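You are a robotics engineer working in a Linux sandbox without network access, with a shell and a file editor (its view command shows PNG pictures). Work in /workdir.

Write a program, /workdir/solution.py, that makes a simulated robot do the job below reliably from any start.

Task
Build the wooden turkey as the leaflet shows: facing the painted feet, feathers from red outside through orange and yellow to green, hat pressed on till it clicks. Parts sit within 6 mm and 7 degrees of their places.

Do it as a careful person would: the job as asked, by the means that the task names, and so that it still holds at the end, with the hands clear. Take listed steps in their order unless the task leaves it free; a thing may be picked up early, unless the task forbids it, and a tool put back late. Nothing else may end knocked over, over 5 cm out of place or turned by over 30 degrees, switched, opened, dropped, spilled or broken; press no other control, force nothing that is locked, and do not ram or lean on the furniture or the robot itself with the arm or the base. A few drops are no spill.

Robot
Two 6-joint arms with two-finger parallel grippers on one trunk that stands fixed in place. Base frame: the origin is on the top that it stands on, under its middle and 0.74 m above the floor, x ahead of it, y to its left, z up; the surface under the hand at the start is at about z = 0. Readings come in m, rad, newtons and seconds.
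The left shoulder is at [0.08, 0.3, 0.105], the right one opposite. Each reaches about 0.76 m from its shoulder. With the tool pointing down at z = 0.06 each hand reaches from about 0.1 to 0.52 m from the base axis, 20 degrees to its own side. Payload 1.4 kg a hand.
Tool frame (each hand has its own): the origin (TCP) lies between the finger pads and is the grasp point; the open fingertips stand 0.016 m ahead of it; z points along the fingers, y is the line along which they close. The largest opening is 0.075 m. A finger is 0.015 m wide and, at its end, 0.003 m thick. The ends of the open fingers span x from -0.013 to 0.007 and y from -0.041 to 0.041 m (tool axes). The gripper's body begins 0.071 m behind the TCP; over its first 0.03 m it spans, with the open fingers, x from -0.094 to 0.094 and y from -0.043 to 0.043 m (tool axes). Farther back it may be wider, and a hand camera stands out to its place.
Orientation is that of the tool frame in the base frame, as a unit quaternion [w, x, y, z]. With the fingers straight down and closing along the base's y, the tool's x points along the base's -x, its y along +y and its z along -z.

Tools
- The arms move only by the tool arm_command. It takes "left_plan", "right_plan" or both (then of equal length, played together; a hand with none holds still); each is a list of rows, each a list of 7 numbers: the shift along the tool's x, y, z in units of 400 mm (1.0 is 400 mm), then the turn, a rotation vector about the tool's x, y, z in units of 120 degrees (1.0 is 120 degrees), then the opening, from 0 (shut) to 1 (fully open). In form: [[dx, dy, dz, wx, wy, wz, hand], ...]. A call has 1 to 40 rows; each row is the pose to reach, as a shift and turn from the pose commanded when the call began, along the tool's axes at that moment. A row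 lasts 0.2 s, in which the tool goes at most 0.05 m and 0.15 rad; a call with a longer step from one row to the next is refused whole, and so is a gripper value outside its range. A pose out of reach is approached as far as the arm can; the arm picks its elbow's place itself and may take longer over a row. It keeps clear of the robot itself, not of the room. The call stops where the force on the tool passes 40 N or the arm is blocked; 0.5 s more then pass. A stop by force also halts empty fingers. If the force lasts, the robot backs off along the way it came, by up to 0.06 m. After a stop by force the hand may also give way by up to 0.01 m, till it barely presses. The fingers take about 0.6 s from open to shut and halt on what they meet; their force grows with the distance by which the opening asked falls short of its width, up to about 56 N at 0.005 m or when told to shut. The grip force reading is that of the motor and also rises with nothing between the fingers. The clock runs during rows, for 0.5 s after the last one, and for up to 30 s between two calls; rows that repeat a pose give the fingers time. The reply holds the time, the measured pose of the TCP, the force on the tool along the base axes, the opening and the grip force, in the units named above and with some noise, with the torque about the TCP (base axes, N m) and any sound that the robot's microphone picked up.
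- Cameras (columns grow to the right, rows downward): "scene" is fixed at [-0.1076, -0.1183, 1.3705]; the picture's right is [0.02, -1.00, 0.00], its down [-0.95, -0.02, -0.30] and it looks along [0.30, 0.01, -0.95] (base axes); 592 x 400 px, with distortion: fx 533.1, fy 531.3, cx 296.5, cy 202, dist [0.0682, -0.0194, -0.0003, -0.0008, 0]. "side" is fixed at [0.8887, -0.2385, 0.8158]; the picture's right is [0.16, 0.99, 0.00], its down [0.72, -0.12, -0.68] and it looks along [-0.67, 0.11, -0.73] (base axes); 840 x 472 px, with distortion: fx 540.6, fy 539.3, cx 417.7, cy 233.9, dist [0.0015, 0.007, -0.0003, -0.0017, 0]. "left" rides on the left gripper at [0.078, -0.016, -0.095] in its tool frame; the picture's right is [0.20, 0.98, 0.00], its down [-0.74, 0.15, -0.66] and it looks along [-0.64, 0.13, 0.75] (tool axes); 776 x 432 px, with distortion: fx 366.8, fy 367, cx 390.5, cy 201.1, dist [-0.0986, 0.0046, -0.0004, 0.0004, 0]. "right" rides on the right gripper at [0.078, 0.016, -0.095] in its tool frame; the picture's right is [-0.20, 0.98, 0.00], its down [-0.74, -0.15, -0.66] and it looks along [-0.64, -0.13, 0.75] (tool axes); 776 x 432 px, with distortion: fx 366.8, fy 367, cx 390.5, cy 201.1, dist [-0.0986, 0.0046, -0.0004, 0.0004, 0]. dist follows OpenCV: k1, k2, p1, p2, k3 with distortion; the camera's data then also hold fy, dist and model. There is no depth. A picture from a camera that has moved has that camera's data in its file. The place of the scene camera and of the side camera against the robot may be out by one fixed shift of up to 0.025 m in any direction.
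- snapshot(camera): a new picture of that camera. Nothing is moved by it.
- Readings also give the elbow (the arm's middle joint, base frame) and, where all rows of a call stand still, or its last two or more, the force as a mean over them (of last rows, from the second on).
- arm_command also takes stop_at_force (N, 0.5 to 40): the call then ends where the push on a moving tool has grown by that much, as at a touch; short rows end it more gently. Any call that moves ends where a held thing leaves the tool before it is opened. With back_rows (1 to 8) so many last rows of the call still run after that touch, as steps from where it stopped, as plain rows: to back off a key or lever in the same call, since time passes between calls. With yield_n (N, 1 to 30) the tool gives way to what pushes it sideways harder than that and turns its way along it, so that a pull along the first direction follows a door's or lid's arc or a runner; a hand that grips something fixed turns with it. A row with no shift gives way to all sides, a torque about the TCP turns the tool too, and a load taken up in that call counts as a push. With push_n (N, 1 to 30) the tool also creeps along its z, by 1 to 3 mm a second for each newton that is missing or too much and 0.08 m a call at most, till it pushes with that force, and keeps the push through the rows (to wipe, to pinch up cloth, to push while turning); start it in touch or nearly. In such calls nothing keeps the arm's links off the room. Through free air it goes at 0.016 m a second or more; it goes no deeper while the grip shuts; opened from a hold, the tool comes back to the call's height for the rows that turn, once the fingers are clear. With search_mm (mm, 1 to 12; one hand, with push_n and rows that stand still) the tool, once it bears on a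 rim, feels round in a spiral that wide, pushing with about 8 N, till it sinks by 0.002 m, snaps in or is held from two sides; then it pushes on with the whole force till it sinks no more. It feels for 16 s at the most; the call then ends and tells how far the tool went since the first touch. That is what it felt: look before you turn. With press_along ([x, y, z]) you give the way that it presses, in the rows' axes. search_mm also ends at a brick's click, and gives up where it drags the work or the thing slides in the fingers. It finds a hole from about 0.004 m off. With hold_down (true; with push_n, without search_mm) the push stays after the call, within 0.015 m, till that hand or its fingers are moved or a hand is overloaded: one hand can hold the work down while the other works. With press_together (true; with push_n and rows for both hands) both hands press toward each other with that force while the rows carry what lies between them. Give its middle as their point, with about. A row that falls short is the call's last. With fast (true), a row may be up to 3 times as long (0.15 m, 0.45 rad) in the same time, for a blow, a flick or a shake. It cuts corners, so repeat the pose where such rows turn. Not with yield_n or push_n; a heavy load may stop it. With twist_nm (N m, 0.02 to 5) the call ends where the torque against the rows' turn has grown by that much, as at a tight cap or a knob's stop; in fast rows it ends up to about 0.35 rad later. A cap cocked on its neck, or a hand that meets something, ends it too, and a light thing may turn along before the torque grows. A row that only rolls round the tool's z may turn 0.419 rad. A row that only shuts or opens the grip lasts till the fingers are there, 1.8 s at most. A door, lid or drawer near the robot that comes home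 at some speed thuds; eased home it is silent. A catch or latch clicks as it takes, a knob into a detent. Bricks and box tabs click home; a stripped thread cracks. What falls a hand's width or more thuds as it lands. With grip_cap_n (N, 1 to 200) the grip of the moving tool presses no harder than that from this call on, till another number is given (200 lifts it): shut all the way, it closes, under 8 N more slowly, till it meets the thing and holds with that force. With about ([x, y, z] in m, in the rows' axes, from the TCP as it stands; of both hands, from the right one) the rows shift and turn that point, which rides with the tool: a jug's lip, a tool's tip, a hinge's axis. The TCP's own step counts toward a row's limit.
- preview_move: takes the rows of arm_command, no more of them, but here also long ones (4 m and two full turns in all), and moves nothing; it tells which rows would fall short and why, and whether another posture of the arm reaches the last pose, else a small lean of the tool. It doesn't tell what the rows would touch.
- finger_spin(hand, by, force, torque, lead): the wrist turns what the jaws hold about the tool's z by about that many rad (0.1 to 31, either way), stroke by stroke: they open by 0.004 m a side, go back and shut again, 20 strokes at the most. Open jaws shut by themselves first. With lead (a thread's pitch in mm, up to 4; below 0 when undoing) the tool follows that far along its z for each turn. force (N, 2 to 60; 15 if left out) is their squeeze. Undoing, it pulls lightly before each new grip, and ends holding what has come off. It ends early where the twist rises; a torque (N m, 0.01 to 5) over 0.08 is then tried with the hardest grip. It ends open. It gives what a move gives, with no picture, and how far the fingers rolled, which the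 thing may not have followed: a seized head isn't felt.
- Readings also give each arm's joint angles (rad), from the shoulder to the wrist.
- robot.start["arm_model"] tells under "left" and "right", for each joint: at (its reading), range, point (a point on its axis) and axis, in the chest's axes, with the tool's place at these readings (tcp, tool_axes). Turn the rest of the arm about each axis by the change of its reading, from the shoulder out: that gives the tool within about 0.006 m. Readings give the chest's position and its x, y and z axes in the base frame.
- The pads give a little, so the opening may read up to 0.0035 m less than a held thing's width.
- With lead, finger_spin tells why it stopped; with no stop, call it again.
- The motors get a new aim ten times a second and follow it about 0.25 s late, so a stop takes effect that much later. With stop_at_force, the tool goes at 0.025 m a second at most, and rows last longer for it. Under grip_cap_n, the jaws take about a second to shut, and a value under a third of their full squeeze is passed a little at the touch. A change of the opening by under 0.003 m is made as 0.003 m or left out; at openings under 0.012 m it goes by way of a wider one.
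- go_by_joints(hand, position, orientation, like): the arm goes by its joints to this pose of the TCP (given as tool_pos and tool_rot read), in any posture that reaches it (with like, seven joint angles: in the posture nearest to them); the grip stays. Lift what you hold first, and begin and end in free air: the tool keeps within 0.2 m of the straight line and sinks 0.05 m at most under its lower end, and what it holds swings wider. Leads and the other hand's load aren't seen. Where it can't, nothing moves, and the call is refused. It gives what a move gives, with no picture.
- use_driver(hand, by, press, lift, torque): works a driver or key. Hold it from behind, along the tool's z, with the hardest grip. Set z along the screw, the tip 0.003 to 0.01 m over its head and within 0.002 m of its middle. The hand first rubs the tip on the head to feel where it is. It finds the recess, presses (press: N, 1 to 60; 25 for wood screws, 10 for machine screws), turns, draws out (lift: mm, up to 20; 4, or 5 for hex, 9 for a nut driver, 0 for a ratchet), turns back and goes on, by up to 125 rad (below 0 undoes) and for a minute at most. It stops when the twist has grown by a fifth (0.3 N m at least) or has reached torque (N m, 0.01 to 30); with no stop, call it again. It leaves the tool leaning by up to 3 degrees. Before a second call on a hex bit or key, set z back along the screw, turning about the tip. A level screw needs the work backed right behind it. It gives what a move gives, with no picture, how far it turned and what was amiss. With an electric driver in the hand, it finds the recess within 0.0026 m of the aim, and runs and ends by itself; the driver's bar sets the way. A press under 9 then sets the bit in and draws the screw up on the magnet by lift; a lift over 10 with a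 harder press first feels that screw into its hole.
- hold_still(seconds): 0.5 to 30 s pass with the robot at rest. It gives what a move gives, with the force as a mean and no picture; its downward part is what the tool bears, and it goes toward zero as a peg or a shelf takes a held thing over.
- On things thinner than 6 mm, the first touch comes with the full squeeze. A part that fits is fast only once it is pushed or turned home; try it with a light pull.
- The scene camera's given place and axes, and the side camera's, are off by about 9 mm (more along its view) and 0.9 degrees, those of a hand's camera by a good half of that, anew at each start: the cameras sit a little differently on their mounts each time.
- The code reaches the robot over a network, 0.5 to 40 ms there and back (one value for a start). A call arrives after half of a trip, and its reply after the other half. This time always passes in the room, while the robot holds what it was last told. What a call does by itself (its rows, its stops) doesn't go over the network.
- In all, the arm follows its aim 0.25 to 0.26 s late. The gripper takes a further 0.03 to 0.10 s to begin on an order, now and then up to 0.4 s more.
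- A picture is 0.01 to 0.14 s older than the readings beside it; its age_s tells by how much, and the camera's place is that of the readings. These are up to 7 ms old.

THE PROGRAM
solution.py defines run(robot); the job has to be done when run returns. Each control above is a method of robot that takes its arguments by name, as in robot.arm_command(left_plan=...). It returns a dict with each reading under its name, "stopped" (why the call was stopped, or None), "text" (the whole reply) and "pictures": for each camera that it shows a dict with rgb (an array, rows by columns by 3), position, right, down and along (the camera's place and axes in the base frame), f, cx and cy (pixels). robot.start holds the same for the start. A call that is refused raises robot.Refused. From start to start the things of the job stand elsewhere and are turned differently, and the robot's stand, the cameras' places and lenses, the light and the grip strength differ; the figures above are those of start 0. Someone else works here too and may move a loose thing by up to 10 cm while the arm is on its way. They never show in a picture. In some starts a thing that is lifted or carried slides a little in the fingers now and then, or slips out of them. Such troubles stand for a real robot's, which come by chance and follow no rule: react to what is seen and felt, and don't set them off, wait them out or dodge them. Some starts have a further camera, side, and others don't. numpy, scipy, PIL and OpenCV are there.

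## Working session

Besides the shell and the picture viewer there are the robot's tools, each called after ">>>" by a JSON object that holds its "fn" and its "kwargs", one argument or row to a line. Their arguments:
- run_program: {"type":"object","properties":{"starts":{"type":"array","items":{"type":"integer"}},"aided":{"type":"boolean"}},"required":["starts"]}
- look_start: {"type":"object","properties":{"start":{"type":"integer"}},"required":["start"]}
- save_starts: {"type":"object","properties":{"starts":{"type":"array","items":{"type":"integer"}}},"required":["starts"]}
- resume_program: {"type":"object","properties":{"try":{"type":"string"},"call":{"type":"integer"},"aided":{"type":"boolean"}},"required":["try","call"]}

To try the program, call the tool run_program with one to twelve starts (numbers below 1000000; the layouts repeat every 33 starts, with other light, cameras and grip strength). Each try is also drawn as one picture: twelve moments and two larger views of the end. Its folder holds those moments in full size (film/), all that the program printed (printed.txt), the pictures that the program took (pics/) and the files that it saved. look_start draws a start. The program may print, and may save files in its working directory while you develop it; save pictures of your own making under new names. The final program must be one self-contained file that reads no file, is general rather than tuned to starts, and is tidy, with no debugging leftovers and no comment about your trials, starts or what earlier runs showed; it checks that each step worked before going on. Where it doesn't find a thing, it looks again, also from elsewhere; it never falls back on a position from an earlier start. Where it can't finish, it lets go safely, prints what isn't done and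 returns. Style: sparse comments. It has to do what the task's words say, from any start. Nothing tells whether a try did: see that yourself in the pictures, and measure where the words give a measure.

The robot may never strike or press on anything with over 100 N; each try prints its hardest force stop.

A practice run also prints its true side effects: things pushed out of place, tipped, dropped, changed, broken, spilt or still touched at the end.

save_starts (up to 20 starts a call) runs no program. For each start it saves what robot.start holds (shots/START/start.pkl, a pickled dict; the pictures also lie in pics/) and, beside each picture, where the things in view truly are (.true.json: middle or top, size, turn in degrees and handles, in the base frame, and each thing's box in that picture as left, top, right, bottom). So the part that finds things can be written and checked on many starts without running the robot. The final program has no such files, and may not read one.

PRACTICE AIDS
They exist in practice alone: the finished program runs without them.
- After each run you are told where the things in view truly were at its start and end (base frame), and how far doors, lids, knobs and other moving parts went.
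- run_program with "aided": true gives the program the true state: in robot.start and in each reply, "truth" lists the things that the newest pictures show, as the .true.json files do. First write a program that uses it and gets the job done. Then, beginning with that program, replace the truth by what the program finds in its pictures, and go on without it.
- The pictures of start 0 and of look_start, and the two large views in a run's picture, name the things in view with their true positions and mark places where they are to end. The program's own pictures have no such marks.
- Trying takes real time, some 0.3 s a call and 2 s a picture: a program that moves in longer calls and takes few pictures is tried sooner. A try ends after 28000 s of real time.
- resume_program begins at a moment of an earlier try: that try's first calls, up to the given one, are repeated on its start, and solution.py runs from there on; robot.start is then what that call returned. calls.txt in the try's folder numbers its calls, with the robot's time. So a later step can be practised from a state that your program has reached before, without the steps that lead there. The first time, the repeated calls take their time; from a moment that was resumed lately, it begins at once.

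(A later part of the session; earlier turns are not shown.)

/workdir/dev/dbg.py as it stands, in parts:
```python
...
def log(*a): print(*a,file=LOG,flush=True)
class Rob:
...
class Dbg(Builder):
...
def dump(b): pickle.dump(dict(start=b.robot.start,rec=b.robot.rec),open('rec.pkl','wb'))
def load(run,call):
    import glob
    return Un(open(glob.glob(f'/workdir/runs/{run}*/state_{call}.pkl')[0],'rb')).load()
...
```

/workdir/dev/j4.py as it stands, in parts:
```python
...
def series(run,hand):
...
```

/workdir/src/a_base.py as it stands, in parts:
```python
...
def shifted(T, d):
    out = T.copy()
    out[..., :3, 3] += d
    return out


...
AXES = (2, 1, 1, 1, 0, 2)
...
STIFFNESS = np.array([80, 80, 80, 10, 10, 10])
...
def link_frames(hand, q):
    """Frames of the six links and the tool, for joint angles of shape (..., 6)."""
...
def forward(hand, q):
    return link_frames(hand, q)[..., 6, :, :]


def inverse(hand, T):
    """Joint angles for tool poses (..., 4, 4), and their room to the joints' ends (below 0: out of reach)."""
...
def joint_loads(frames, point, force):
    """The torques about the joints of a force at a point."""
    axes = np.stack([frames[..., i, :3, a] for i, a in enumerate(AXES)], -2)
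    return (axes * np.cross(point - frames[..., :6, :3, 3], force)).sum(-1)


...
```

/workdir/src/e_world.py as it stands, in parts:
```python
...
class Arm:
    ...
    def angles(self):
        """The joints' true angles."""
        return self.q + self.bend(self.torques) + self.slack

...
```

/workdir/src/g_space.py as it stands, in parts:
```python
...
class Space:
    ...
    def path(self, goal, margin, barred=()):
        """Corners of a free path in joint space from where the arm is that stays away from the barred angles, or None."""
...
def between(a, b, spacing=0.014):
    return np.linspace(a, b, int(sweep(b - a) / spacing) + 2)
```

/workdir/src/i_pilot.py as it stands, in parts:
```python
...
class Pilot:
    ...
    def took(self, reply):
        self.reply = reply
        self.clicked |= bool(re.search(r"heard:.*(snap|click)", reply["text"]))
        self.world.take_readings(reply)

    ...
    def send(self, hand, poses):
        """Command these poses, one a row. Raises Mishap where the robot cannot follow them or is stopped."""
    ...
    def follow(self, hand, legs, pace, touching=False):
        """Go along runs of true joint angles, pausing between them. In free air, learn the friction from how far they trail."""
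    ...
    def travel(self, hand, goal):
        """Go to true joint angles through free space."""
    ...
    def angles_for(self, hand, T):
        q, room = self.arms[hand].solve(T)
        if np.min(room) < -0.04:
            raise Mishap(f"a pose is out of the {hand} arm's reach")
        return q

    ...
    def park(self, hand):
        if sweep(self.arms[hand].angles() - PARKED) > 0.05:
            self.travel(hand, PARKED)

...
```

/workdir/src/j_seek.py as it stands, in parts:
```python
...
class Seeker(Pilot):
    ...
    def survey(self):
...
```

>>> {"fn": "run_program", "kwargs": {
  "starts": [1,2,3,5]
}}

```text
start 1: the program crashed; ended at 236 s after 246 calls; force stops 0; side effects: none; picture: runs/029_start1/film.png
truly, at the start (base frame, m): turkey stand middle [0.401, -0.164, 0.013], turned -68.0 degrees; tail block middle [0.513, -0.422, 0.069], turned -92.0 degrees; turkey body middle [0.181, -0.414, 0.053], turned -77.0 degrees; turkey wing middle [0.364, -0.404, 0.032], turned 88.0 degrees; turkey wing middle [0.361, -0.513, 0.032], turned -92.0 degrees; turkey head middle [0.199, -0.618, 0.009], turned 40.0 degrees; red feather middle [0.239, 0.088, 0.076], turned -76.0 degrees; orange feather middle [0.307, 0.188, 0.076], turned -76.0 degrees; yellow feather middle [0.345, 0.031, 0.076], turned -76.0 degrees; green feather middle [0.226, 0.141, 0.076], turned -76.0 degrees; yellow feather middle [0.32, 0.136, 0.076], turned -76.0 degrees; orange feather middle [0.251, 0.036, 0.076], turned -76.0 degrees; red feather middle [0.332, 0.084, 0.076], turned -76.0 degrees; turkey hat middle [0.155, -0.222, 0.015], turned -73.0 degrees; parts holder middle [0.437, -0.46, 0.013], turned -92.0 degrees; feather holder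 middle [0.28, 0.098, 0.011], turned -76.0 degrees
truly, at the end (base frame, m): turkey stand middle [0.401, -0.164, 0.013], turned -68.0 degrees; tail block middle [0.513, -0.422, 0.069], turned -92.0 degrees; turkey body middle [0.181, -0.414, 0.053], turned -77.0 degrees; turkey wing middle [0.364, -0.404, 0.032], turned 88.0 degrees; turkey wing middle [0.361, -0.513, 0.032], turned -92.0 degrees; turkey head middle [0.199, -0.618, 0.009], turned 40.0 degrees; red feather middle [0.239, 0.088, 0.076], turned -76.0 degrees; orange feather middle [0.307, 0.188, 0.076], turned -76.0 degrees; yellow feather middle [0.345, 0.031, 0.076], turned -76.0 degrees; green feather middle [0.226, 0.141, 0.076], turned -76.0 degrees; yellow feather middle [0.32, 0.136, 0.076], turned -76.0 degrees; orange feather middle [0.251, 0.036, 0.076], turned -76.0 degrees; red feather middle [0.332, 0.084, 0.076], turned -76.0 degrees; turkey hat middle [0.155, -0.222, 0.015], turned -73.0 degrees; feather holder middle [0.28, 0.098, 0.011], turned -76.0 degrees; turkey leaflet middle [0.668, -0.291, 0.133], turned -90.0 degrees
Traceback (most recent call last):
  File "solution.py", line 11, in run
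    G=shifted(T,rng.normal(size=3)*0.0007); b.slide(hand,shifted(G,ax*up),G,pace=pace)
                                            ~~~~~~~^^^^^^^^^^^^^^^^^^^^^^^^^^^^^^^^^^^
  File "/workdir/src/i_pilot.py", line 140, in slide
    self.follow(hand, [self.angles_for(hand, np.array(poses))], pace, touching)
                       ~~~~~~~~~~~~~~~^^^^^^^^^^^^^^^^^^^^^^^
  File "/workdir/src/i_pilot.py", line 130, in angles_for
    raise Mishap(f"a pose is out of the {hand} arm's reach")
i_pilot.Mishap: a pose is out of the right arm's reach

start 2: the program crashed; ended at 246 s after 248 calls; force stops 0; side effects: none; picture: runs/029_start2/film.png
truly, at the start (base frame, m): turkey stand middle [0.367, -0.119, 0.013], turned 2.0 degrees; tail block middle [0.445, -0.331, 0.069], turned -90.0 degrees; turkey body middle [0.21, -0.353, 0.053], turned 57.0 degrees; turkey wing middle [0.295, -0.316, 0.032], turned 90.0 degrees; turkey wing middle [0.295, -0.425, 0.032], turned -90.0 degrees; turkey head middle [0.247, -0.545, 0.009], turned -109.0 degrees; red feather middle [0.346, 0.281, 0.076], turned -97.0 degrees; orange feather middle [0.446, 0.35, 0.076], turned -97.0 degrees; yellow feather middle [0.426, 0.189, 0.076], turned -97.0 degrees; green feather middle [0.353, 0.334, 0.076], turned -97.0 degrees; yellow feather middle [0.439, 0.296, 0.076], turned -97.0 degrees; orange feather middle [0.34, 0.227, 0.076], turned -97.0 degrees; red feather middle [0.434, 0.238, 0.076], turned -97.0 degrees; turkey hat middle [0.288, 0.04, 0.015], turned -156.0 degrees; feather holder middle [0.388, 0.275, 0.011], turned -97.0 degrees; parts holder middle [0.37, -0.37, 0.013], turned -90.0 degrees
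truly, at the end (base frame, m): turkey stand middle [0.367, -0.119, 0.013], turned 2.0 degrees; tail block middle [0.445, -0.331, 0.069], turned -90.0 degrees; turkey body middle [0.21, -0.353, 0.053], turned 57.0 degrees; turkey wing middle [0.295, -0.316, 0.032], turned 90.0 degrees; turkey wing middle [0.295, -0.425, 0.032], turned -90.0 degrees; turkey head middle [0.247, -0.545, 0.009], turned -109.0 degrees; red feather middle [0.346, 0.281, 0.076], turned -97.0 degrees; orange feather middle [0.446, 0.35, 0.076], turned -97.0 degrees; yellow feather middle [0.426, 0.189, 0.076], turned -97.0 degrees; green feather middle [0.353, 0.334, 0.076], turned -97.0 degrees; yellow feather middle [0.439, 0.296, 0.076], turned -97.0 degrees; orange feather middle [0.34, 0.227, 0.076], turned -97.0 degrees; red feather middle [0.434, 0.238, 0.076], turned -97.0 degrees; turkey hat middle [0.288, 0.04, 0.015], turned -156.0 degrees; turkey leaflet middle [0.625, -0.005, 0.133], turned -85.0 degrees; feather holder middle [0.388, 0.275, 0.011], turned -97.0 degrees
Traceback (most recent call last):
  File "solution.py", line 11, in run
    G=shifted(T,rng.normal(size=3)*0.0007); b.slide(hand,shifted(G,ax*up),G,pace=pace)
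                                            ~~~~~~~^^^^^^^^^^^^^^^^^^^^^^^^^^^^^^^^^^^
  File "/workdir/src/i_pilot.py", line 140, in slide
    self.follow(hand, [self.angles_for(hand, np.array(poses))], pace, touching)
                       ~~~~~~~~~~~~~~~^^^^^^^^^^^^^^^^^^^^^^^
  File "/workdir/src/i_pilot.py", line 130, in angles_for
    raise Mishap(f"a pose is out of the {hand} arm's reach")
i_pilot.Mishap: a pose is out of the right arm's reach

start 3: the program crashed; ended at 185 s after 176 calls; force stops 0; side effects: none; picture: runs/029_start3/film.png
truly, at the start (base frame, m): turkey stand middle [0.241, -0.159, 0.013], turned -87.0 degrees; tail block middle [0.494, -0.496, 0.069], turned -91.0 degrees; turkey body middle [0.255, -0.371, 0.053], turned 13.0 degrees; turkey wing middle [0.344, -0.48, 0.032], turned 89.0 degrees; turkey wing middle [0.343, -0.589, 0.032], turned -91.0 degrees; turkey head middle [0.108, -0.463, 0.009], turned 7.0 degrees; red feather middle [0.324, 0.114, 0.076], turned -102.0 degrees; orange feather middle [0.429, 0.174, 0.076], turned -102.0 degrees; yellow feather middle [0.396, 0.016, 0.076], turned -102.0 degrees; green feather middle [0.336, 0.167, 0.076], turned -102.0 degrees; yellow feather middle [0.418, 0.122, 0.076], turned -102.0 degrees; orange feather middle [0.313, 0.061, 0.076], turned -102.0 degrees; red feather middle [0.407, 0.069, 0.076], turned -102.0 degrees; turkey hat middle [0.407, -0.095, 0.015], turned -127.0 degrees; feather holder middle [0.366, 0.105, 0.011], turned -102.0 degrees; parts holder middle [0.418, -0.535, 0.013], turned -91.0 degrees
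truly, at the end (base frame, m): turkey stand middle [0.241, -0.159, 0.013], turned -87.0 degrees; tail block middle [0.494, -0.496, 0.069], turned -91.0 degrees; turkey body middle [0.255, -0.371, 0.053], turned 13.0 degrees; turkey wing middle [0.344, -0.48, 0.032], turned 89.0 degrees; turkey wing middle [0.343, -0.589, 0.032], turned -91.0 degrees; turkey head middle [0.108, -0.463, 0.009], turned 7.0 degrees; red feather middle [0.324, 0.114, 0.076], turned -102.0 degrees; orange feather middle [0.429, 0.174, 0.076], turned -102.0 degrees; yellow feather middle [0.396, 0.016, 0.076], turned -102.0 degrees; green feather middle [0.336, 0.167, 0.076], turned -102.0 degrees; yellow feather middle [0.418, 0.122, 0.076], turned -102.0 degrees; orange feather middle [0.313, 0.061, 0.076], turned -102.0 degrees; red feather middle [0.407, 0.069, 0.076], turned -102.0 degrees; turkey hat middle [0.407, -0.095, 0.015], turned -127.0 degrees; feather holder middle [0.366, 0.105, 0.011], turned -102.0 degrees; turkey leaflet middle [0.668, -0.161, 0.133], turned -94.0 degrees
Traceback (most recent call last):
  File "solution.py", line 11, in run
    G=shifted(T,rng.normal(size=3)*0.0007); b.slide(hand,shifted(G,ax*up),G,pace=pace)
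                                            ~~~~~~~^^^^^^^^^^^^^^^^^^^^^^^^^^^^^^^^^^^
  File "/workdir/src/i_pilot.py", line 140, in slide
    self.follow(hand, [self.angles_for(hand, np.array(poses))], pace, touching)
                       ~~~~~~~~~~~~~~~^^^^^^^^^^^^^^^^^^^^^^^
  File "/workdir/src/i_pilot.py", line 130, in angles_for
    raise Mishap(f"a pose is out of the {hand} arm's reach")
i_pilot.Mishap: a pose is out of the right arm's reach

start 5: the program crashed; ended at 240 s after 246 calls; force stops 0; side effects: none; picture: runs/029_start5/film.png
truly, at the start (base frame, m): turkey stand middle [0.34, -0.224, 0.013], turned -177.0 degrees; tail block middle [0.37, -0.498, 0.069], turned -87.0 degrees; turkey body middle [0.103, -0.573, 0.053], turned 29.0 degrees; turkey wing middle [0.219, -0.491, 0.032], turned 93.0 degrees; turkey wing middle [0.225, -0.6, 0.032], turned -87.0 degrees; turkey head middle [0.284, -0.366, 0.009], turned 124.0 degrees; red feather middle [0.184, 0.093, 0.076], turned -91.0 degrees; orange feather middle [0.275, 0.173, 0.076], turned -91.0 degrees; yellow feather middle [0.273, 0.011, 0.076], turned -91.0 degrees; green feather middle [0.184, 0.147, 0.076], turned -91.0 degrees; yellow feather middle [0.274, 0.119, 0.076], turned -91.0 degrees; orange feather middle [0.183, 0.039, 0.076], turned -91.0 degrees; red feather middle [0.273, 0.065, 0.076], turned -91.0 degrees; turkey hat middle [0.161, -0.184, 0.015], turned -105.0 degrees; turkey leaflet middle [0.576, -0.16, 0.133], turned -91.0 degrees; feather holder middle [0.226, 0.092, 0.011], turned -91.0 degrees
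truly, at the end (base frame, m): turkey stand middle [0.34, -0.224, 0.013], turned -177.0 degrees; tail block middle [0.37, -0.498, 0.069], turned -87.0 degrees; turkey body middle [0.103, -0.573, 0.053], turned 29.0 degrees; turkey wing middle [0.219, -0.491, 0.032], turned 93.0 degrees; turkey wing middle [0.225, -0.6, 0.032], turned -87.0 degrees; turkey head middle [0.284, -0.366, 0.009], turned 124.0 degrees; red feather middle [0.184, 0.093, 0.076], turned -91.0 degrees; orange feather middle [0.275, 0.173, 0.076], turned -91.0 degrees; yellow feather middle [0.273, 0.011, 0.076], turned -91.0 degrees; green feather middle [0.184, 0.147, 0.076], turned -91.0 degrees; yellow feather middle [0.274, 0.119, 0.076], turned -91.0 degrees; orange feather middle [0.183, 0.039, 0.076], turned -91.0 degrees; red feather middle [0.273, 0.065, 0.076], turned -91.0 degrees; turkey hat middle [0.161, -0.184, 0.015], turned -105.0 degrees; turkey leaflet middle [0.576, -0.16, 0.133], turned -91.0 degrees; feather holder middle [0.226, 0.092, 0.011], turned -91.0 degrees
Traceback (most recent call last):
  File "solution.py", line 11, in run
    G=shifted(T,rng.normal(size=3)*0.0007); b.slide(hand,shifted(G,ax*up),G,pace=pace)
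                                            ~~~~~~~^^^^^^^^^^^^^^^^^^^^^^^^^^^^^^^^^^^
  File "/workdir/src/i_pilot.py", line 140, in slide
    self.follow(hand, [self.angles_for(hand, np.array(poses))], pace, touching)
                       ~~~~~~~~~~~~~~~^^^^^^^^^^^^^^^^^^^^^^^
  File "/workdir/src/i_pilot.py", line 130, in angles_for
    raise Mishap(f"a pose is out of the {hand} arm's reach")
i_pilot.Mishap: a pose is out of the right arm's reach
```

```bash
cd /workdir; for d in runs/029*; do echo $d; grep -E "^(left|right) " $d/log.txt; done
```

```text
runs/029_start1
left 0.0085 0.003 mean [ 0.  -0.8 -1.4] sd [0.8 0.7 2.5] then rms [0.9 0.5 5.7] lead [ -4. -22. -12. -23. -14. -10.   4.  12.  18.  14.  13.   8.]
left 0.0085 0.006 mean [-0.2  0.5  1. ] sd [0.8 0.4 1.9] then rms [0.9 0.3 2.7] lead [ -5. -17. -12. -32. -11. -12.   4.  12.  25.  14.  12.   7.]
left 0.0085 0.012 mean [ 0.4 -0.3  1.4] sd [1.1 0.8 2.2] then rms [1.8 1.3 5.2] lead [ -5.  -1. -12.  -5. -10. -10.   3.  12.   8.  14.  11.   8.]
left 0.02 0.006 mean [ 0.   0.2 -3.3] sd [0.9 0.5 3.7] then rms [0.5 0.6 2.4] lead [ -6. -27. -12. -28.  -9.  -9.   4.  12.  24.  14.  12.   7.]
left 0.02 0.012 mean [-0.1  0.5 -0.6] sd [0.9 0.6 2.1] then rms [0.7 0.4 0.6] lead [ -6. -27. -12. -31.  -9.  -9.   5.  12.  20.  14.  13.   6.]
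left 0.02 0.03 mean [ 1.6 -1.  -0.3] sd [0.9 0.9 2.6] then rms [0.5 1.3 4.1] lead [ -9. -17. -12.   3. -10. -11.   5.  12.  -3.  14.  13.   8.]
right 0.0085 0.003 mean [-1.1  0.8 -1. ] sd [1.1 1.  1.6] then rms [0.8 1.  1.4] lead [ -5. -16. -19. -11. -13. -15.   9.  16.   8.  15.  11.  14.]
right 0.0085 0.006 mean [-1.5  1.4 -0.4] sd [0.9 0.8 1.1] then rms [1.7 0.7 0.6] lead [ -5. -17. -19.  -4. -12. -15.   9.  16.   3.  15.   7.  10.]
right 0.0085 0.012 mean [-1.3  2.  -0.5] sd [1.7 0.6 1.2] then rms [0.7 2.7 1.8] lead [ -5. -18. -19.   7. -12. -15.   4.  12.   2.  15.   7.   8.]
runs/029_start2
left 0.0085 0.003 mean [ 0.8  0.2 -2.2] sd [1.1 0.7 1.9] then rms [1.2 0.6 2.9] lead [ -7. -28. -24. -22. -11.  -9.   7.  19.  17.  17.  13.  10.]
left 0.0085 0.006 mean [-0.1  0.1  0.2] sd [0.7 0.6 1.7] then rms [0.7 0.4 1.9] lead [ -6. -22. -24. -17.  -8.  -8.   7.  19.   7.  17.  12.  12.]
left 0.0085 0.012 mean [ 0.8 -0.4  4.4] sd [0.8 0.5 2.3] then rms [2.5 2.3 6.4] lead [ -7.  -3. -24.   2. -10. -11.   7.  19.  13.  17.  13.  11.]
left 0.02 0.006 mean [-0.8  0.5 -4.2] sd [0.8 0.8 5.1] then rms [0.7 1.  3.5] lead [ -6. -24. -24. -19.  -9. -10.   7.  19.  14.  17.  12.  11.]
left 0.02 0.012 mean [-0.3  0.2 -0.4] sd [0.7 0.5 2.6] then rms [1.1 0.7 1.8] lead [ -7. -26. -24. -23.  -9. -10.   8.  19.  11.  17.  13.  13.]
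left 0.02 0.03 mean [ 0.9 -0.4  2.6] sd [1.  1.7 3.3] then rms [1.7 1.3 8.2] lead [ -8.  11. -24.   7. -10. -11.   6.  19. -15.  17.  12.  12.]
right 0.0085 0.003 mean [-1.1  1.1 -0.9] sd [0.7 0.8 0.9] then rms [0.9 0.6 2.2] lead [ -4. -18. -21. -15. -10. -14.   5.  12.  17.  17.   8.  10.]
right 0.0085 0.006 mean [-1.8  1.3 -0.9] sd [0.8 0.7 1.1] then rms [0.9 0.4 1. ] lead [ -4. -23. -21. -13.  -9. -14.   6.  11.  14.  17.   7.  10.]
right 0.0085 0.012 mean [-2.   1.6  0.5] sd [1.4 1.3 1.9] then rms [1.2 1.6 2.3] lead [ -4. -14. -21.  -4.  -7. -14.   4.  14.   3.  17.   7.   7.]
runs/029_start3
left 0.0085 0.003 mean [-0.5 -0.6 -2.2] sd [1.2 1.  2.8] then rms [0.6 0.1 0.6] lead [ -7. -24. -23. -16. -10.  -6.   4.  22.  13.  15.  10.   6.]
left 0.0085 0.006 mean [-0.3  0.1 -0.5] sd [0.6 0.3 1. ] then rms [0.3 0.4 1.7] lead [ -7. -25. -23. -18. -11.  -5.   4.  22.   9.  15.   8.   5.]
left 0.0085 0.012 mean [ 0.2 -0.4  1.8] sd [1.2 1.2 5.5] then rms [1.3 1.3 4. ] lead [ -9. -18. -23. -11. -12. -10.   6.  22.  16.  15.   9.   5.]
left 0.02 0.006 mean [-0.2  0.3 -1.3] sd [0.8 0.6 1.5] then rms [0.7 0.7 1. ] lead [ -8. -26. -23. -23. -10.  -5.   5.  22.  19.  15.   9.   3.]
left 0.02 0.012 mean [-0.4  0.1 -0.8] sd [1. 1. 3.] then rms [0.4 0.8 1.7] lead [ -7. -28. -23. -27. -10.  -5.   6.  22.  18.  15.  11.   4.]
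left 0.02 0.03 mean [ 0.7 -0.3 -2.2] sd [0.7 0.7 1.7] then rms [0.8 0.7 3.2] lead [-10. -10. -23.   5. -13.  -8.   4.  22. -13.  15.  10.   5.]
runs/029_start5
left 0.0085 0.003 mean [ 0.9  0.  -2.5] sd [1.  0.4 2.1] then rms [0.5 0.4 4. ] lead [ -5. -25. -20. -19.  -6.  -9.   6.  17.  16.  16.  16.   8.]
left 0.0085 0.006 mean [-0.5  0.2 -0.3] sd [0.9 0.5 1.8] then rms [0.5 0.6 0.8] lead [ -5. -24. -20. -22.  -5.  -9.   4.  17.  13.  16.  15.   8.]
left 0.0085 0.012 mean [ 0.3 -0.5  3.7] sd [1.5 1.2 3.4] then rms [3.  2.3 8.3] lead [ -6.  -2. -20.  -0.  -7. -10.   6.  17.  13.  16.  13.  11.]
left 0.02 0.006 mean [-0.5  0.5 -4.7] sd [1.  0.8 5. ] then rms [0.8 0.6 3.4] lead [ -7. -27. -20. -21.  -7.  -7.   6.  17.  17.  16.  11.   7.]
left 0.02 0.012 mean [-0.4  0.2 -0.2] sd [1.  0.7 2.2] then rms [0.4 1.1 0.6] lead [ -5. -24. -20. -23.  -7.  -8.   5.  17.  15.  16.  10.   8.]
left 0.02 0.03 mean [ 0.7 -0.5  1.4] sd [1.4 0.9 6. ] then rms [0.6 1.2 4.8] lead [ -7.  -8. -20.   7.  -8.  -9.   6.  17. -10.  16.  12.   9.]
right 0.0085 0.003 mean [-1.3  1.  -0.9] sd [1.  0.3 1.8] then rms [0.7 0.6 2.1] lead [ -5. -21. -18. -16. -17. -13.   8.  14.  19.  17.  12.  11.]
right 0.0085 0.006 mean [-1.9  1.4 -0.4] sd [0.9 0.9 1.3] then rms [1.5 0.7 1.9] lead [ -5. -24. -18. -14. -14. -13.   9.  14.  17.  17.  10.   9.]
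right 0.0085 0.012 mean [-3.4  1.2 -1.6] sd [1.4 1.1 2.4] then rms [1.3 2.3 2.2] lead [ -5. -17. -18.  -2. -14. -13.  -2.  14. -10.  17.  10.  -2.]
```

```bash
cd /workdir; python3 - <<'E'
import sys; sys.path.insert(0,'/workdir/dev')
from j4 import *
S=series('029_start2','left')
S=[s for s in S if s['n']>24][:52]
for p,s in zip(S,S[1:]):
    out=f"{s['n']:3d} t{s['t']-p['t']:.1f} n{len(s['C']):2d}"
    for j in (1,3):
        c=(s['C'][:,j]-s['C'][-1,j])*1000; 
        out+=f" | q{s['q'][j]*1000:5.0f} e{(s['C'][-1,j]-s['q'][j])*1000:4.0f} q0{(p['q'][j]-s['C'][-1,j])*1000:4.0f} ext{c[np.abs(c).argmax()]:4.0f} tail"+' '.join(f'{x:3.0f}' for x in c[-7:-2])
    print(out)
E
```

```text
Traceback (most recent call last):
  File "<stdin>", line 3, in <module>
  File "/workdir/dev/j4.py", line 6, in series
    D=pickle.load(open(glob.glob(f'/workdir/runs/{run}*/rec.pkl')[0],'rb')); aim=None; S=[]
                       ~~~~~~~~~~~~~~~~~~~~~~~~~~~~~~~~~~~~~~~~~~^^^
IndexError: list index out of range
```

```bash
cd /workdir; cat > solution.py <<'E'
import sys; sys.path.insert(0,'/workdir/dev')
from dbg import *
def run(robot):
  b=Dbg(Rob(robot)); b.pics=False
  try:
    b.survey(); rng=np.random.default_rng(0); hand='left'; arm=b.arms[hand]
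    T=shifted(forward(hand,[-0.699,0.257,1.504,0.586,0.348,0.401]),0.1*Z); b.park('right'); b.travel(hand,b.angles_for(hand,T))
    q0=inverse(hand,b.aim[hand])[0]; d=np.array([1,1,-1,-1,1,1.])
    def go(Q): b.send(hand,list(forward(hand,np.array(Q)))); return ((Q[-1]-arm.q)*d*1000).round().astype(int)
    for s in (0.003,0.006,0.012,0.03):
        for off in (0,0,0,0.004,0.008,0.012):
            q=q0+d*off; go([q-d*0.05,q-d*0.08,q-d*0.08]); n=int(0.04/s+0.99)
            e=go([q-d*0.05]+[q-d*s*k for k in range(n,-1,-1)]+[q]); e2=go([q]*6) if off==0.012 else ''
            log('S',s,off,e,e2)
    for k in range(1,25): log('step',k,go([q+d*0.0015*k]*2))
    for k in range(1,13): log('step',k,go([q+d*(0.036+0.004*k)]*2))
  except Exception: log(traceback.format_exc())
  dump(b)
E
```

```text
(no output)
```

>>> {"fn": "run_program", "kwargs": {
  "starts": [1]
}}

```text
start 1: the program ran to its end; ended at 170 s after 202 calls; force stops 0; side effects: none; picture: runs/030_start1/film.png
truly, at the start (base frame, m): turkey stand middle [0.401, -0.164, 0.013], turned -68.0 degrees; tail block middle [0.513, -0.422, 0.069], turned -92.0 degrees; turkey body middle [0.181, -0.414, 0.053], turned -77.0 degrees; turkey wing middle [0.364, -0.404, 0.032], turned 88.0 degrees; turkey wing middle [0.361, -0.513, 0.032], turned -92.0 degrees; turkey head middle [0.199, -0.618, 0.009], turned 40.0 degrees; red feather middle [0.239, 0.088, 0.076], turned -76.0 degrees; orange feather middle [0.307, 0.188, 0.076], turned -76.0 degrees; yellow feather middle [0.345, 0.031, 0.076], turned -76.0 degrees; green feather middle [0.226, 0.141, 0.076], turned -76.0 degrees; yellow feather middle [0.32, 0.136, 0.076], turned -76.0 degrees; orange feather middle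 [0.251, 0.036, 0.076], turned -76.0 degrees; red feather middle [0.332, 0.084, 0.076], turned -76.0 degrees; turkey hat middle [0.155, -0.222, 0.015], turned -73.0 degrees; parts holder middle [0.437, -0.46, 0.013], turned -92.0 degrees; feather holder middle [0.28, 0.098, 0.011], turned -76.0 degrees
truly, at the end (base frame, m): turkey stand middle [0.401, -0.164, 0.013], turned -68.0 degrees; tail block middle [0.513, -0.422, 0.069], turned -92.0 degrees; turkey body middle [0.181, -0.414, 0.053], turned -77.0 degrees; turkey wing middle [0.364, -0.404, 0.032], turned 88.0 degrees; turkey wing middle [0.361, -0.513, 0.032], turned -92.0 degrees; turkey head middle [0.199, -0.618, 0.009], turned 40.0 degrees; red feather middle [0.239, 0.088, 0.076], turned -76.0 degrees; orange feather middle [0.309, 0.189, 0.076], turned -76.0 degrees; yellow feather middle [0.345, 0.031, 0.076], turned -76.0 degrees; green feather middle [0.226, 0.141, 0.076], turned -76.0 degrees; yellow feather middle [0.32, 0.136, 0.076], turned -76.0 degrees; orange feather middle [0.251, 0.036, 0.076], turned -76.0 degrees; red feather middle [0.332, 0.084, 0.076], turned -76.0 degrees; turkey hat middle [0.155, -0.222, 0.015], turned -73.0 degrees; feather holder middle [0.28, 0.098, 0.011], turned -76.0 degrees; parts holder middle [0.437, -0.46, 0.013], turned -92.0 degrees
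```

```bash
cd /workdir; dev/L | grep -v -E "fingers|look"
```

```text
030_start1
 > overview call 6 
S 0.003 0 [ 6 15 12 25 15  5] 
S 0.003 0 [ 6 13 14 23 17 10] 
S 0.003 0 [ 5 15 13 19 15  7] 
S 0.003 0.004 [ 7 16 21 21 18  6] 
S 0.003 0.008 [ 5 14 13 20 13  6] 
S 0.003 0.012 [ 4 15 14 19 12  5] [ 4 14 12 19 13  5]
S 0.006 0 [ 6 15 14 21 17  9] 
S 0.006 0 [ 4 15 19 24 14  7] 
S 0.006 0 [ 3 13 14 25 10  9] 
S 0.006 0.004 [ 4 17 19 22 14  6] 
S 0.006 0.008 [ 5 17 18 20 16  6] 
S 0.006 0.012 [ 4 16 19 16 15 10] [ 4 16 18 16 15  9]
S 0.012 0 [ 4 19 25 12 15 10] 
S 0.012 0 [ 5 11  7 31 12  9] 
S 0.012 0 [ 5 11  9 23 15 10] 
S 0.012 0.004 [ 5 13 16 22 16  9] 
S 0.012 0.008 [ 4 21 29 16 15 10] 
S 0.012 0.012 [ 5 14 16 14 17  9] [ 4 14 15 14 14  7]
S 0.03 0 [ 3 18 23 20 19  9] 
S 0.03 0 [ 5 14 16 26 21 12] 
S 0.03 0 [ 3 16 22 20 17  9] 
S 0.03 0.004 [-1  8 11 28 13  7] 
S 0.03 0.008 [ 2 11  9 31 15  6] 
S 0.03 0.012 [ 4 13 12 28 19  9] [ 3 13 10 28 17  7]
step 1 [ 5 12  9 29 17  7]
step 2 [ 4 13 11 29 17  6]
step 3 [ 5 12  7 27 13  4]
step 4 [ 5 14  9 23 14  6]
step 5 [ 6 15  9 25 15  8]
step 6 [ 5 14 11 26 14  9]
step 7 [ 3 16 12 16 14  9]
step 8 [ 4 17 14 17 13 10]
step 9 [ 6 15 15 18 15 11]
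step 10 [ 3 15 16 18  8  6]
step 11 [ 1 17 17 19  8  6]
step 12 [ 0 11 14 21  7  6]
step 13 [ 0  8  0 23  7  5]
step 14 [ 2 10  2 24  9  5]
step 15 [ 3  6  2 25 10  5]
step 16 [ 4  9  4 15 11  6]
step 17 [ 4  9  4 16 12  8]
step 18 [ 5 11  6 18 14  9]
step 19 [ 3 10  7 19 13  9]
step 20 [ 3  9  0 21 14  9]
step 21 [ 5 10  2 21 16  8]
step 22 [ 3 11  2 20 15  8]
step 23 [ 4 13  4 18 15 10]
step 24 [ 2 14  6 20 13 10]
step 1 [ 4  7  1 23 13  3]
step 2 [ 4 11  5 12 12  7]
step 3 [ 3 14  9 16 13  9]
step 4 [ 4 11  8 19 13  3]
step 5 [ 2 11  7 23 12  7]
step 6 [ 3 15 11 18 14 11]
step 7 [ 5 19 15 18 15  4]
step 8 [ 5 11  3 22 15  5]
step 9 [ 6 11  2 21 15  9]
step 10 [ 6  8  0 19 16  8]
step 11 [ 1 11  5 21  8  6]
step 12 [ 5 11  7 24 12  7]
```

```bash
cd /workdir; python3 - <<'E'
import sys; sys.path.insert(0,'/workdir/dev')
from j4 import *
S=series('030_start1','left'); D={n:o for n,_,_,o in pickle.load(open('runs/030_start1/rec.pkl','rb'))['rec']}
d=np.array([1,1,-1,-1,1,1.])
E=[];Tq=[]
for s in S:
    if s['n']<30: continue
    o=D[s['n']]; fr=link_frames('left',s['q']); F=np.array(o['left_wrist_force']); M=np.array(o['left_torque'])
    axes=fr[range(6),:3,AXES]; tau=joint_loads(fr,fr[6,:3,3],F)+axes@M
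    e=(s['C'][-1]-s['q'])*d*1000
    if e[3]>0: E.append(e); Tq.append(-tau/STIFFNESS*d*1000)
E=np.array(E);Tq=np.array(Tq)
for e,t in list(zip(E,Tq))[12:50]: print(e.round(),t.round())
print([np.corrcoef(E[:,j],Tq[:,j])[0,1].round(2) for j in range(6)], E.std(0),Tq.std(0))
print(np.corrcoef(E.T)*10)
print(D[100]['text'])
E
```

```text
[ 4. 16. 19. 16. 15. 10.] [ 1. -9. 14. 88.  2. 10.]
[ 4. 16. 18. 16. 15.  9.] [  8.  -8.  16. 108. -17.  15.]
[ 4. 19. 25. 12. 15. 10.] [ 1. -6. 11. 69.  1.  8.]
[ 5. 11.  7. 31. 12.  9.] [ -1. -13.  17.  93.   9.   8.]
[ 5. 11.  9. 23. 15. 10.] [  5.  -6.  11.  76. -13.  15.]
[ 5. 13. 16. 22. 16.  9.] [  5.  -2.   9.  79. -13.  10.]
[ 4. 21. 29. 16. 15. 10.] [  8.  -7.  16. 111. -18.  19.]
[ 5. 14. 16. 14. 17.  9.] [  7.  -4.  10.  74. -17.  12.]
[ 4. 14. 15. 14. 14.  7.] [  7.  -0.   5.  47. -14.  14.]
[ 3. 18. 23. 20. 19.  9.] [  3.  -8.  17. 113.  -6.  16.]
[ 5. 14. 16. 26. 21. 12.] [ 11. -14.  18. 101. -23.  20.]
[ 3. 16. 22. 20. 17.  9.] [  9.  -8.  15. 104. -22.  19.]
[-1.  8. 11. 28. 13.  7.] [ 10. -10.  19. 125. -22.  20.]
[ 2. 11.  9. 31. 15.  6.] [ 2. -5. 10. 73. -3. 13.]
[ 4. 13. 12. 28. 19.  9.] [  1. -10.  16. 101.   4.  12.]
[ 3. 13. 10. 28. 17.  7.] [  1. -12.  18. 108.   3.  13.]
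[ 5. 12.  9. 29. 17.  7.] [  1.  -8.  17. 121.   1.  14.]
[ 4. 13. 11. 29. 17.  6.] [  7. -11.  20. 128. -17.  25.]
[ 5. 12.  7. 27. 13.  4.] [  4.  -1.   7.  65. -13.  10.]
[ 5. 14.  9. 23. 14.  6.] [  7.  -6.  11.  71. -15.  11.]
[ 6. 15.  9. 25. 15.  8.] [-0. -7. 12. 75.  7.  8.]
[ 5. 14. 11. 26. 14.  9.] [  6.  -4.  12.  90. -10.  12.]
[ 3. 16. 12. 16. 14.  9.] [ 3. -6.  9. 55. -2. 10.]
[ 4. 17. 14. 17. 13. 10.] [ 1. -2.  8. 70. -2. 11.]
[ 6. 15. 15. 18. 15. 11.] [  9. -12.  19. 116. -15.  17.]
[ 3. 15. 16. 18.  8.  6.] [-2. -7. 14. 96. 10. 12.]
[ 1. 17. 17. 19.  8.  6.] [  4. -11.  18. 109.  -7.  16.]
[ 0. 11. 14. 21.  7.  6.] [ 4. -7. 14. 98. -9. 14.]
[ 0.  8.  0. 23.  7.  5.] [  5. -13.  17.  96.  -7.  17.]
[ 2. 10.  2. 24.  9.  5.] [  5.  -6.  13.  97. -13.  18.]
[ 3.  6.  2. 25. 10.  5.] [  4.  -8.  16. 112.  -6.  16.]
[ 4.  9.  4. 15. 11.  6.] [ 4. -3.  3. 17. -5.  8.]
[ 4.  9.  4. 16. 12.  8.] [-0. -3.  8. 58.  4.  7.]
[ 5. 11.  6. 18. 14.  9.] [ -1. -11.  15.  91.   8.  10.]
[ 3. 10.  7. 19. 13.  9.] [  2.  -9.  17. 114.  -1.  14.]
[ 3.  9. -0. 21. 14.  9.] [ -2.  -6.  15. 115.   7.  11.]
[ 5. 10.  2. 21. 16.  8.] [ 3.  1.  2. 25. -9.  4.]
[ 3. 11.  2. 20. 15.  8.] [ 3. -3.  7. 49. -7.  7.]
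[np.float64(-0.07), np.float64(-0.01), np.float64(0.21), np.float64(0.44), np.float64(-0.06), np.float64(-0.07)] [1.5 3.1 6.5 4.4 2.9 2.1] [ 3.2  4.   4.8 28.5  8.8  4.4]
[[10.   2.3  1.  -0.7  6.1  1.6]
 [ 2.3 10.   8.6 -3.1  3.5  2.7]
 [ 1.   8.6 10.  -2.1  3.4  2.4]
 [-0.7 -3.1 -2.1 10.   0.9 -2. ]
 [ 6.1  3.5  3.4  0.9 10.   4.2]
 [ 1.6  2.7  2.4 -2.   4.2 10. ]]
t: 114.4
left_tool_pos: [0.3598, -0.043, 0.2764]
left_tool_rot: [0.343, 0.561, 0.725, -0.208]
left_wrist_force: [2.2, -2.0, 2.0]
left_torque: [-0.02, -0.02, -0.06]
left_gripper_width: 0.075
left_gripper_force: 0.1
left_joint angles: [0.778, 0.272, 0.0, 1.066, 1.023, 1.262, -0.412]
left_elbow: [0.125, 0.2359, 0.3589]
right_tool_pos: [0.2377, -0.3062, 0.2689]
right_tool_rot: [0.412, 0.0, 0.911, -0.018]
right_wrist_force: [0.1, -0.2, 0.2]
right_torque: [0.01, -0.07, 0.05]
right_gripper_width: 0.075
right_gripper_force: 0.0
right_joint angles: [-0.002, -0.77, 0.0, 1.862, 1.199, 1.6, -0.016]
right_elbow: [-0.104, -0.2999, 0.2949]
left joints allow a turn about the tool's z of: [1.571, -2.443]
chest position: [-0.0001, 0.0001, 0.1049]
chest axes: [[1.0, 0.0, 0.0], [0.0, 1.0, 0.0], [0.0, 0.0, 1.0]]
```

```bash
cd /workdir; cat > solution.py <<'E'
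import sys; sys.path.insert(0,'/workdir/dev')
from dbg import *
def run(robot):
  b=Dbg(Rob(robot)); b.pics=False
  try:
    hand='left'; arm=b.arms[hand]
    for h,a in b.arms.items():
        raised=a.angles()-0.55*np.eye(6)[1]; b.follow(h,[between(a.angles(),raised),between(raised,PARKED)],0.035)
    T=shifted(forward(hand,[-0.699,0.257,1.504,0.586,0.348,0.401]),0.12*Z); b.travel(hand,b.angles_for(hand,T))
    q0=inverse(hand,b.aim[hand])[0]; d=np.array([1,1,-1,-1,1,1.])
    def err(q): return ((q-arm.q)*d*1000).round().astype(int)
    def go(Q): b.send(hand,list(forward(hand,np.array(Q)))); return err(Q[-1])
    def gj(q):
        t=b.reply['t']; b.aim[hand]=T=forward(hand,q); b.took(b.robot.go_by_joints(hand=hand,position=T[:3,3].tolist(),orientation=np.roll(Rotation.from_matrix(T[:3,:3]).as_quat(),1).tolist()))
        return err(q),round(b.reply['t']-t,1)
    q=q0
    for back in (0.06,0.15):
        for i in range(8): log('J',back,*gj(q-d*back),*gj(q))
    for k in range(1,25): log('Jstep',k,*gj(q+d*0.002*k))
    gj(q)
    for i in range(10): log('loop',go([q-d*0.05,q-d*0.08,q-d*0.08,q-d*0.08,q-d*0.05]+[q-d*0.008*k for k in range(5,-1,-1)]+[q]))
    gj(q)
    for i in range(10): log('zero',go([q]*4))
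  except Exception: log(traceback.format_exc())
  dump(b)
E
```

```text
(no output)
```

>>> {"fn": "run_program", "kwargs": {
  "starts": [1]
}}

```text
start 1: the program ran to its end; ended at 98 s after 106 calls; force stops 0; side effects: none; picture: runs/031_start1/film.png
truly, at the start (base frame, m): turkey stand middle [0.401, -0.164, 0.013], turned -68.0 degrees; tail block middle [0.513, -0.422, 0.069], turned -92.0 degrees; turkey body middle [0.181, -0.414, 0.053], turned -77.0 degrees; turkey wing middle [0.364, -0.404, 0.032], turned 88.0 degrees; turkey wing middle [0.361, -0.513, 0.032], turned -92.0 degrees; turkey head middle [0.199, -0.618, 0.009], turned 40.0 degrees; red feather middle [0.239, 0.088, 0.076], turned -76.0 degrees; orange feather middle [0.307, 0.188, 0.076], turned -76.0 degrees; yellow feather middle [0.345, 0.031, 0.076], turned -76.0 degrees; green feather middle [0.226, 0.141, 0.076], turned -76.0 degrees; yellow feather middle [0.32, 0.136, 0.076], turned -76.0 degrees; orange feather middle [0.251, 0.036, 0.076], turned -76.0 degrees; red feather middle [0.332, 0.084, 0.076], turned -76.0 degrees; turkey hat middle [0.155, -0.222, 0.015], turned -73.0 degrees; parts holder middle [0.437, -0.46, 0.013], turned -92.0 degrees; feather holder middle [0.28, 0.098, 0.011], turned -76.0 degrees
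truly, at the end (base frame, m): turkey stand middle [0.401, -0.164, 0.013], turned -68.0 degrees; tail block middle [0.513, -0.422, 0.069], turned -92.0 degrees; turkey body middle [0.181, -0.414, 0.053], turned -77.0 degrees; turkey wing middle [0.364, -0.404, 0.032], turned 88.0 degrees; turkey wing middle [0.361, -0.513, 0.032], turned -92.0 degrees; turkey head middle [0.199, -0.618, 0.009], turned 40.0 degrees; red feather middle [0.239, 0.088, 0.076], turned -76.0 degrees; orange feather middle [0.307, 0.188, 0.076], turned -76.0 degrees; yellow feather middle [0.345, 0.031, 0.076], turned -76.0 degrees; green feather middle [0.226, 0.141, 0.076], turned -76.0 degrees; yellow feather middle [0.32, 0.136, 0.076], turned -76.0 degrees; orange feather middle [0.251, 0.036, 0.076], turned -76.0 degrees; red feather middle [0.332, 0.084, 0.076], turned -76.0 degrees; turkey hat middle [0.155, -0.222, 0.015], turned -73.0 degrees; feather holder middle [0.28, 0.098, 0.011], turned -76.0 degrees; parts holder middle [0.437, -0.46, 0.013], turned -92.0 degrees
```

```bash
cd /workdir; dev/L | grep -v -E "fingers|look"
```

```text
031_start1
J 0.06 [ -6 -19   3 -39 -26 -20] 0.8 [ 5 22 16 24 24 16] 0.7
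J 0.06 [ -7 -29  -9 -26 -26 -20] 0.8 [ 5 22 16 24 25 19] 0.8
J 0.06 [ -3 -27 -10 -26 -20 -20] 0.7 [ 6 27 26 22 28 20] 0.8
J 0.06 [ -3 -34 -23 -21 -19 -18] 0.8 [ 6 24 26 26 30 19] 0.7
J 0.06 [ -5 -25  -2 -30 -22 -18] 0.8 [ 3 24 21 21 22 20] 0.8
J 0.06 [ -4 -30 -16 -25 -21 -18] 0.7 [ 5 28 26 23 27 20] 0.8
J 0.06 [ -3 -32 -23 -22 -20 -20] 0.8 [ 5 11 -2 34 26 19] 0.7
J 0.06 [ -5 -33 -13 -22 -22 -22] 0.8 [ 5 18 12 28 27 19] 0.8
J 0.15 [  1 -25 -22 -33 -39 -35] 0.8 [ 4 18 35 30 46 35] 0.8
J 0.15 [ -1 -19 -13 -39 -39 -31] 0.9 [ 5 14 25 36 46 34] 0.8
J 0.15 [ -1 -18 -14 -39 -38 -32] 0.8 [ 3  8 12 42 43 32] 0.8
J 0.15 [  0 -23 -22 -36 -39 -33] 0.9 [ 5  8 12 43 46 31] 0.8
J 0.15 [ -2 -21 -21 -38 -43 -33] 0.8 [ 3 19 35 32 43 32] 0.9
J 0.15 [  1 -27 -27 -33 -36 -32] 0.8 [ 3 16 29 37 43 34] 0.8
J 0.15 [ -4 -18 -12 -41 -44 -33] 0.8 [ 4 19 37 33 45 33] 0.9
J 0.15 [  1 -23 -22 -36 -36 -32] 0.8 [ 3  8 16 41 42 32] 0.8
Jstep 1 [-1  7  9 21 14 14] 0.7
Jstep 2 [ 0  9  4 23 14 15] 0.8
Jstep 3 [ 2 11  6 23 16 10] 0.7
Jstep 4 [ 3 12  6 24 18  9] 0.7
Jstep 5 [ 4 11  5 26 15  8] 0.7
Jstep 6 [ 6 12  5 19 16 10] 0.8
Jstep 7 [ 7 14  7 16 17 12] 0.7
Jstep 8 [ 4 16  9 14 12  9] 0.7
Jstep 9 [ 5 18 11 13 11 10] 0.8
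Jstep 10 [ 7 11  6 15 12 10] 0.7
Jstep 11 [ 8 11  1 17 14  9] 0.7
Jstep 12 [  6   0 -19  20  17  10] 0.7
Jstep 13 [  6   3 -13  20  13  10] 0.8
Jstep 14 [  8   5 -10  22  15  11] 0.7
Jstep 15 [ 6  7 -8 23 18 10] 0.7
Jstep 16 [ 5  9 -3 14 12  8] 0.7
Jstep 17 [ 4 11  3 13 11  7] 0.8
Jstep 18 [ 6 13  7 14 11  8] 0.7
Jstep 19 [ 4  9 -3 16 11  8] 0.7
Jstep 20 [ 6 10 -2 18 13  7] 0.8
Jstep 21 [ 5 12  0 19 13  9] 0.7
Jstep 22 [ 7 13  2 20 14 10] 0.7
Jstep 23 [ 9 16  6 10 16  9] 0.7
Jstep 24 [ 8 18  8 12 18 10] 0.8
loop [ 6  9  2 32 18  8]
loop [ 3 16 19 20 10  9]
loop [ 6 12  5 19 16  8]
loop [ 8 10 -5 19 17 11]
loop [ 5 17 16 11 17 11]
loop [ 7 10  0 29 17 10]
loop [ 2 10  0 31 14  6]
loop [ 8 20 23 18 20  9]
loop [ 3 16 12 14 14  9]
loop [ 6 14  7 27 19  8]
zero [ 6 14  7 27 19  6]
zero [ 6 14  7 26 18  7]
zero [ 6 13  6 26 18  7]
zero [ 5 13  6 26 18  7]
zero [ 5 13  5 25 17  7]
zero [ 5 12  5 25 17  7]
zero [ 5 12  4 25 17  7]
zero [ 5 12  4 25 17  7]
zero [ 5 12  4 25 17  6]
zero [ 5 12  4 25 17  6]
```

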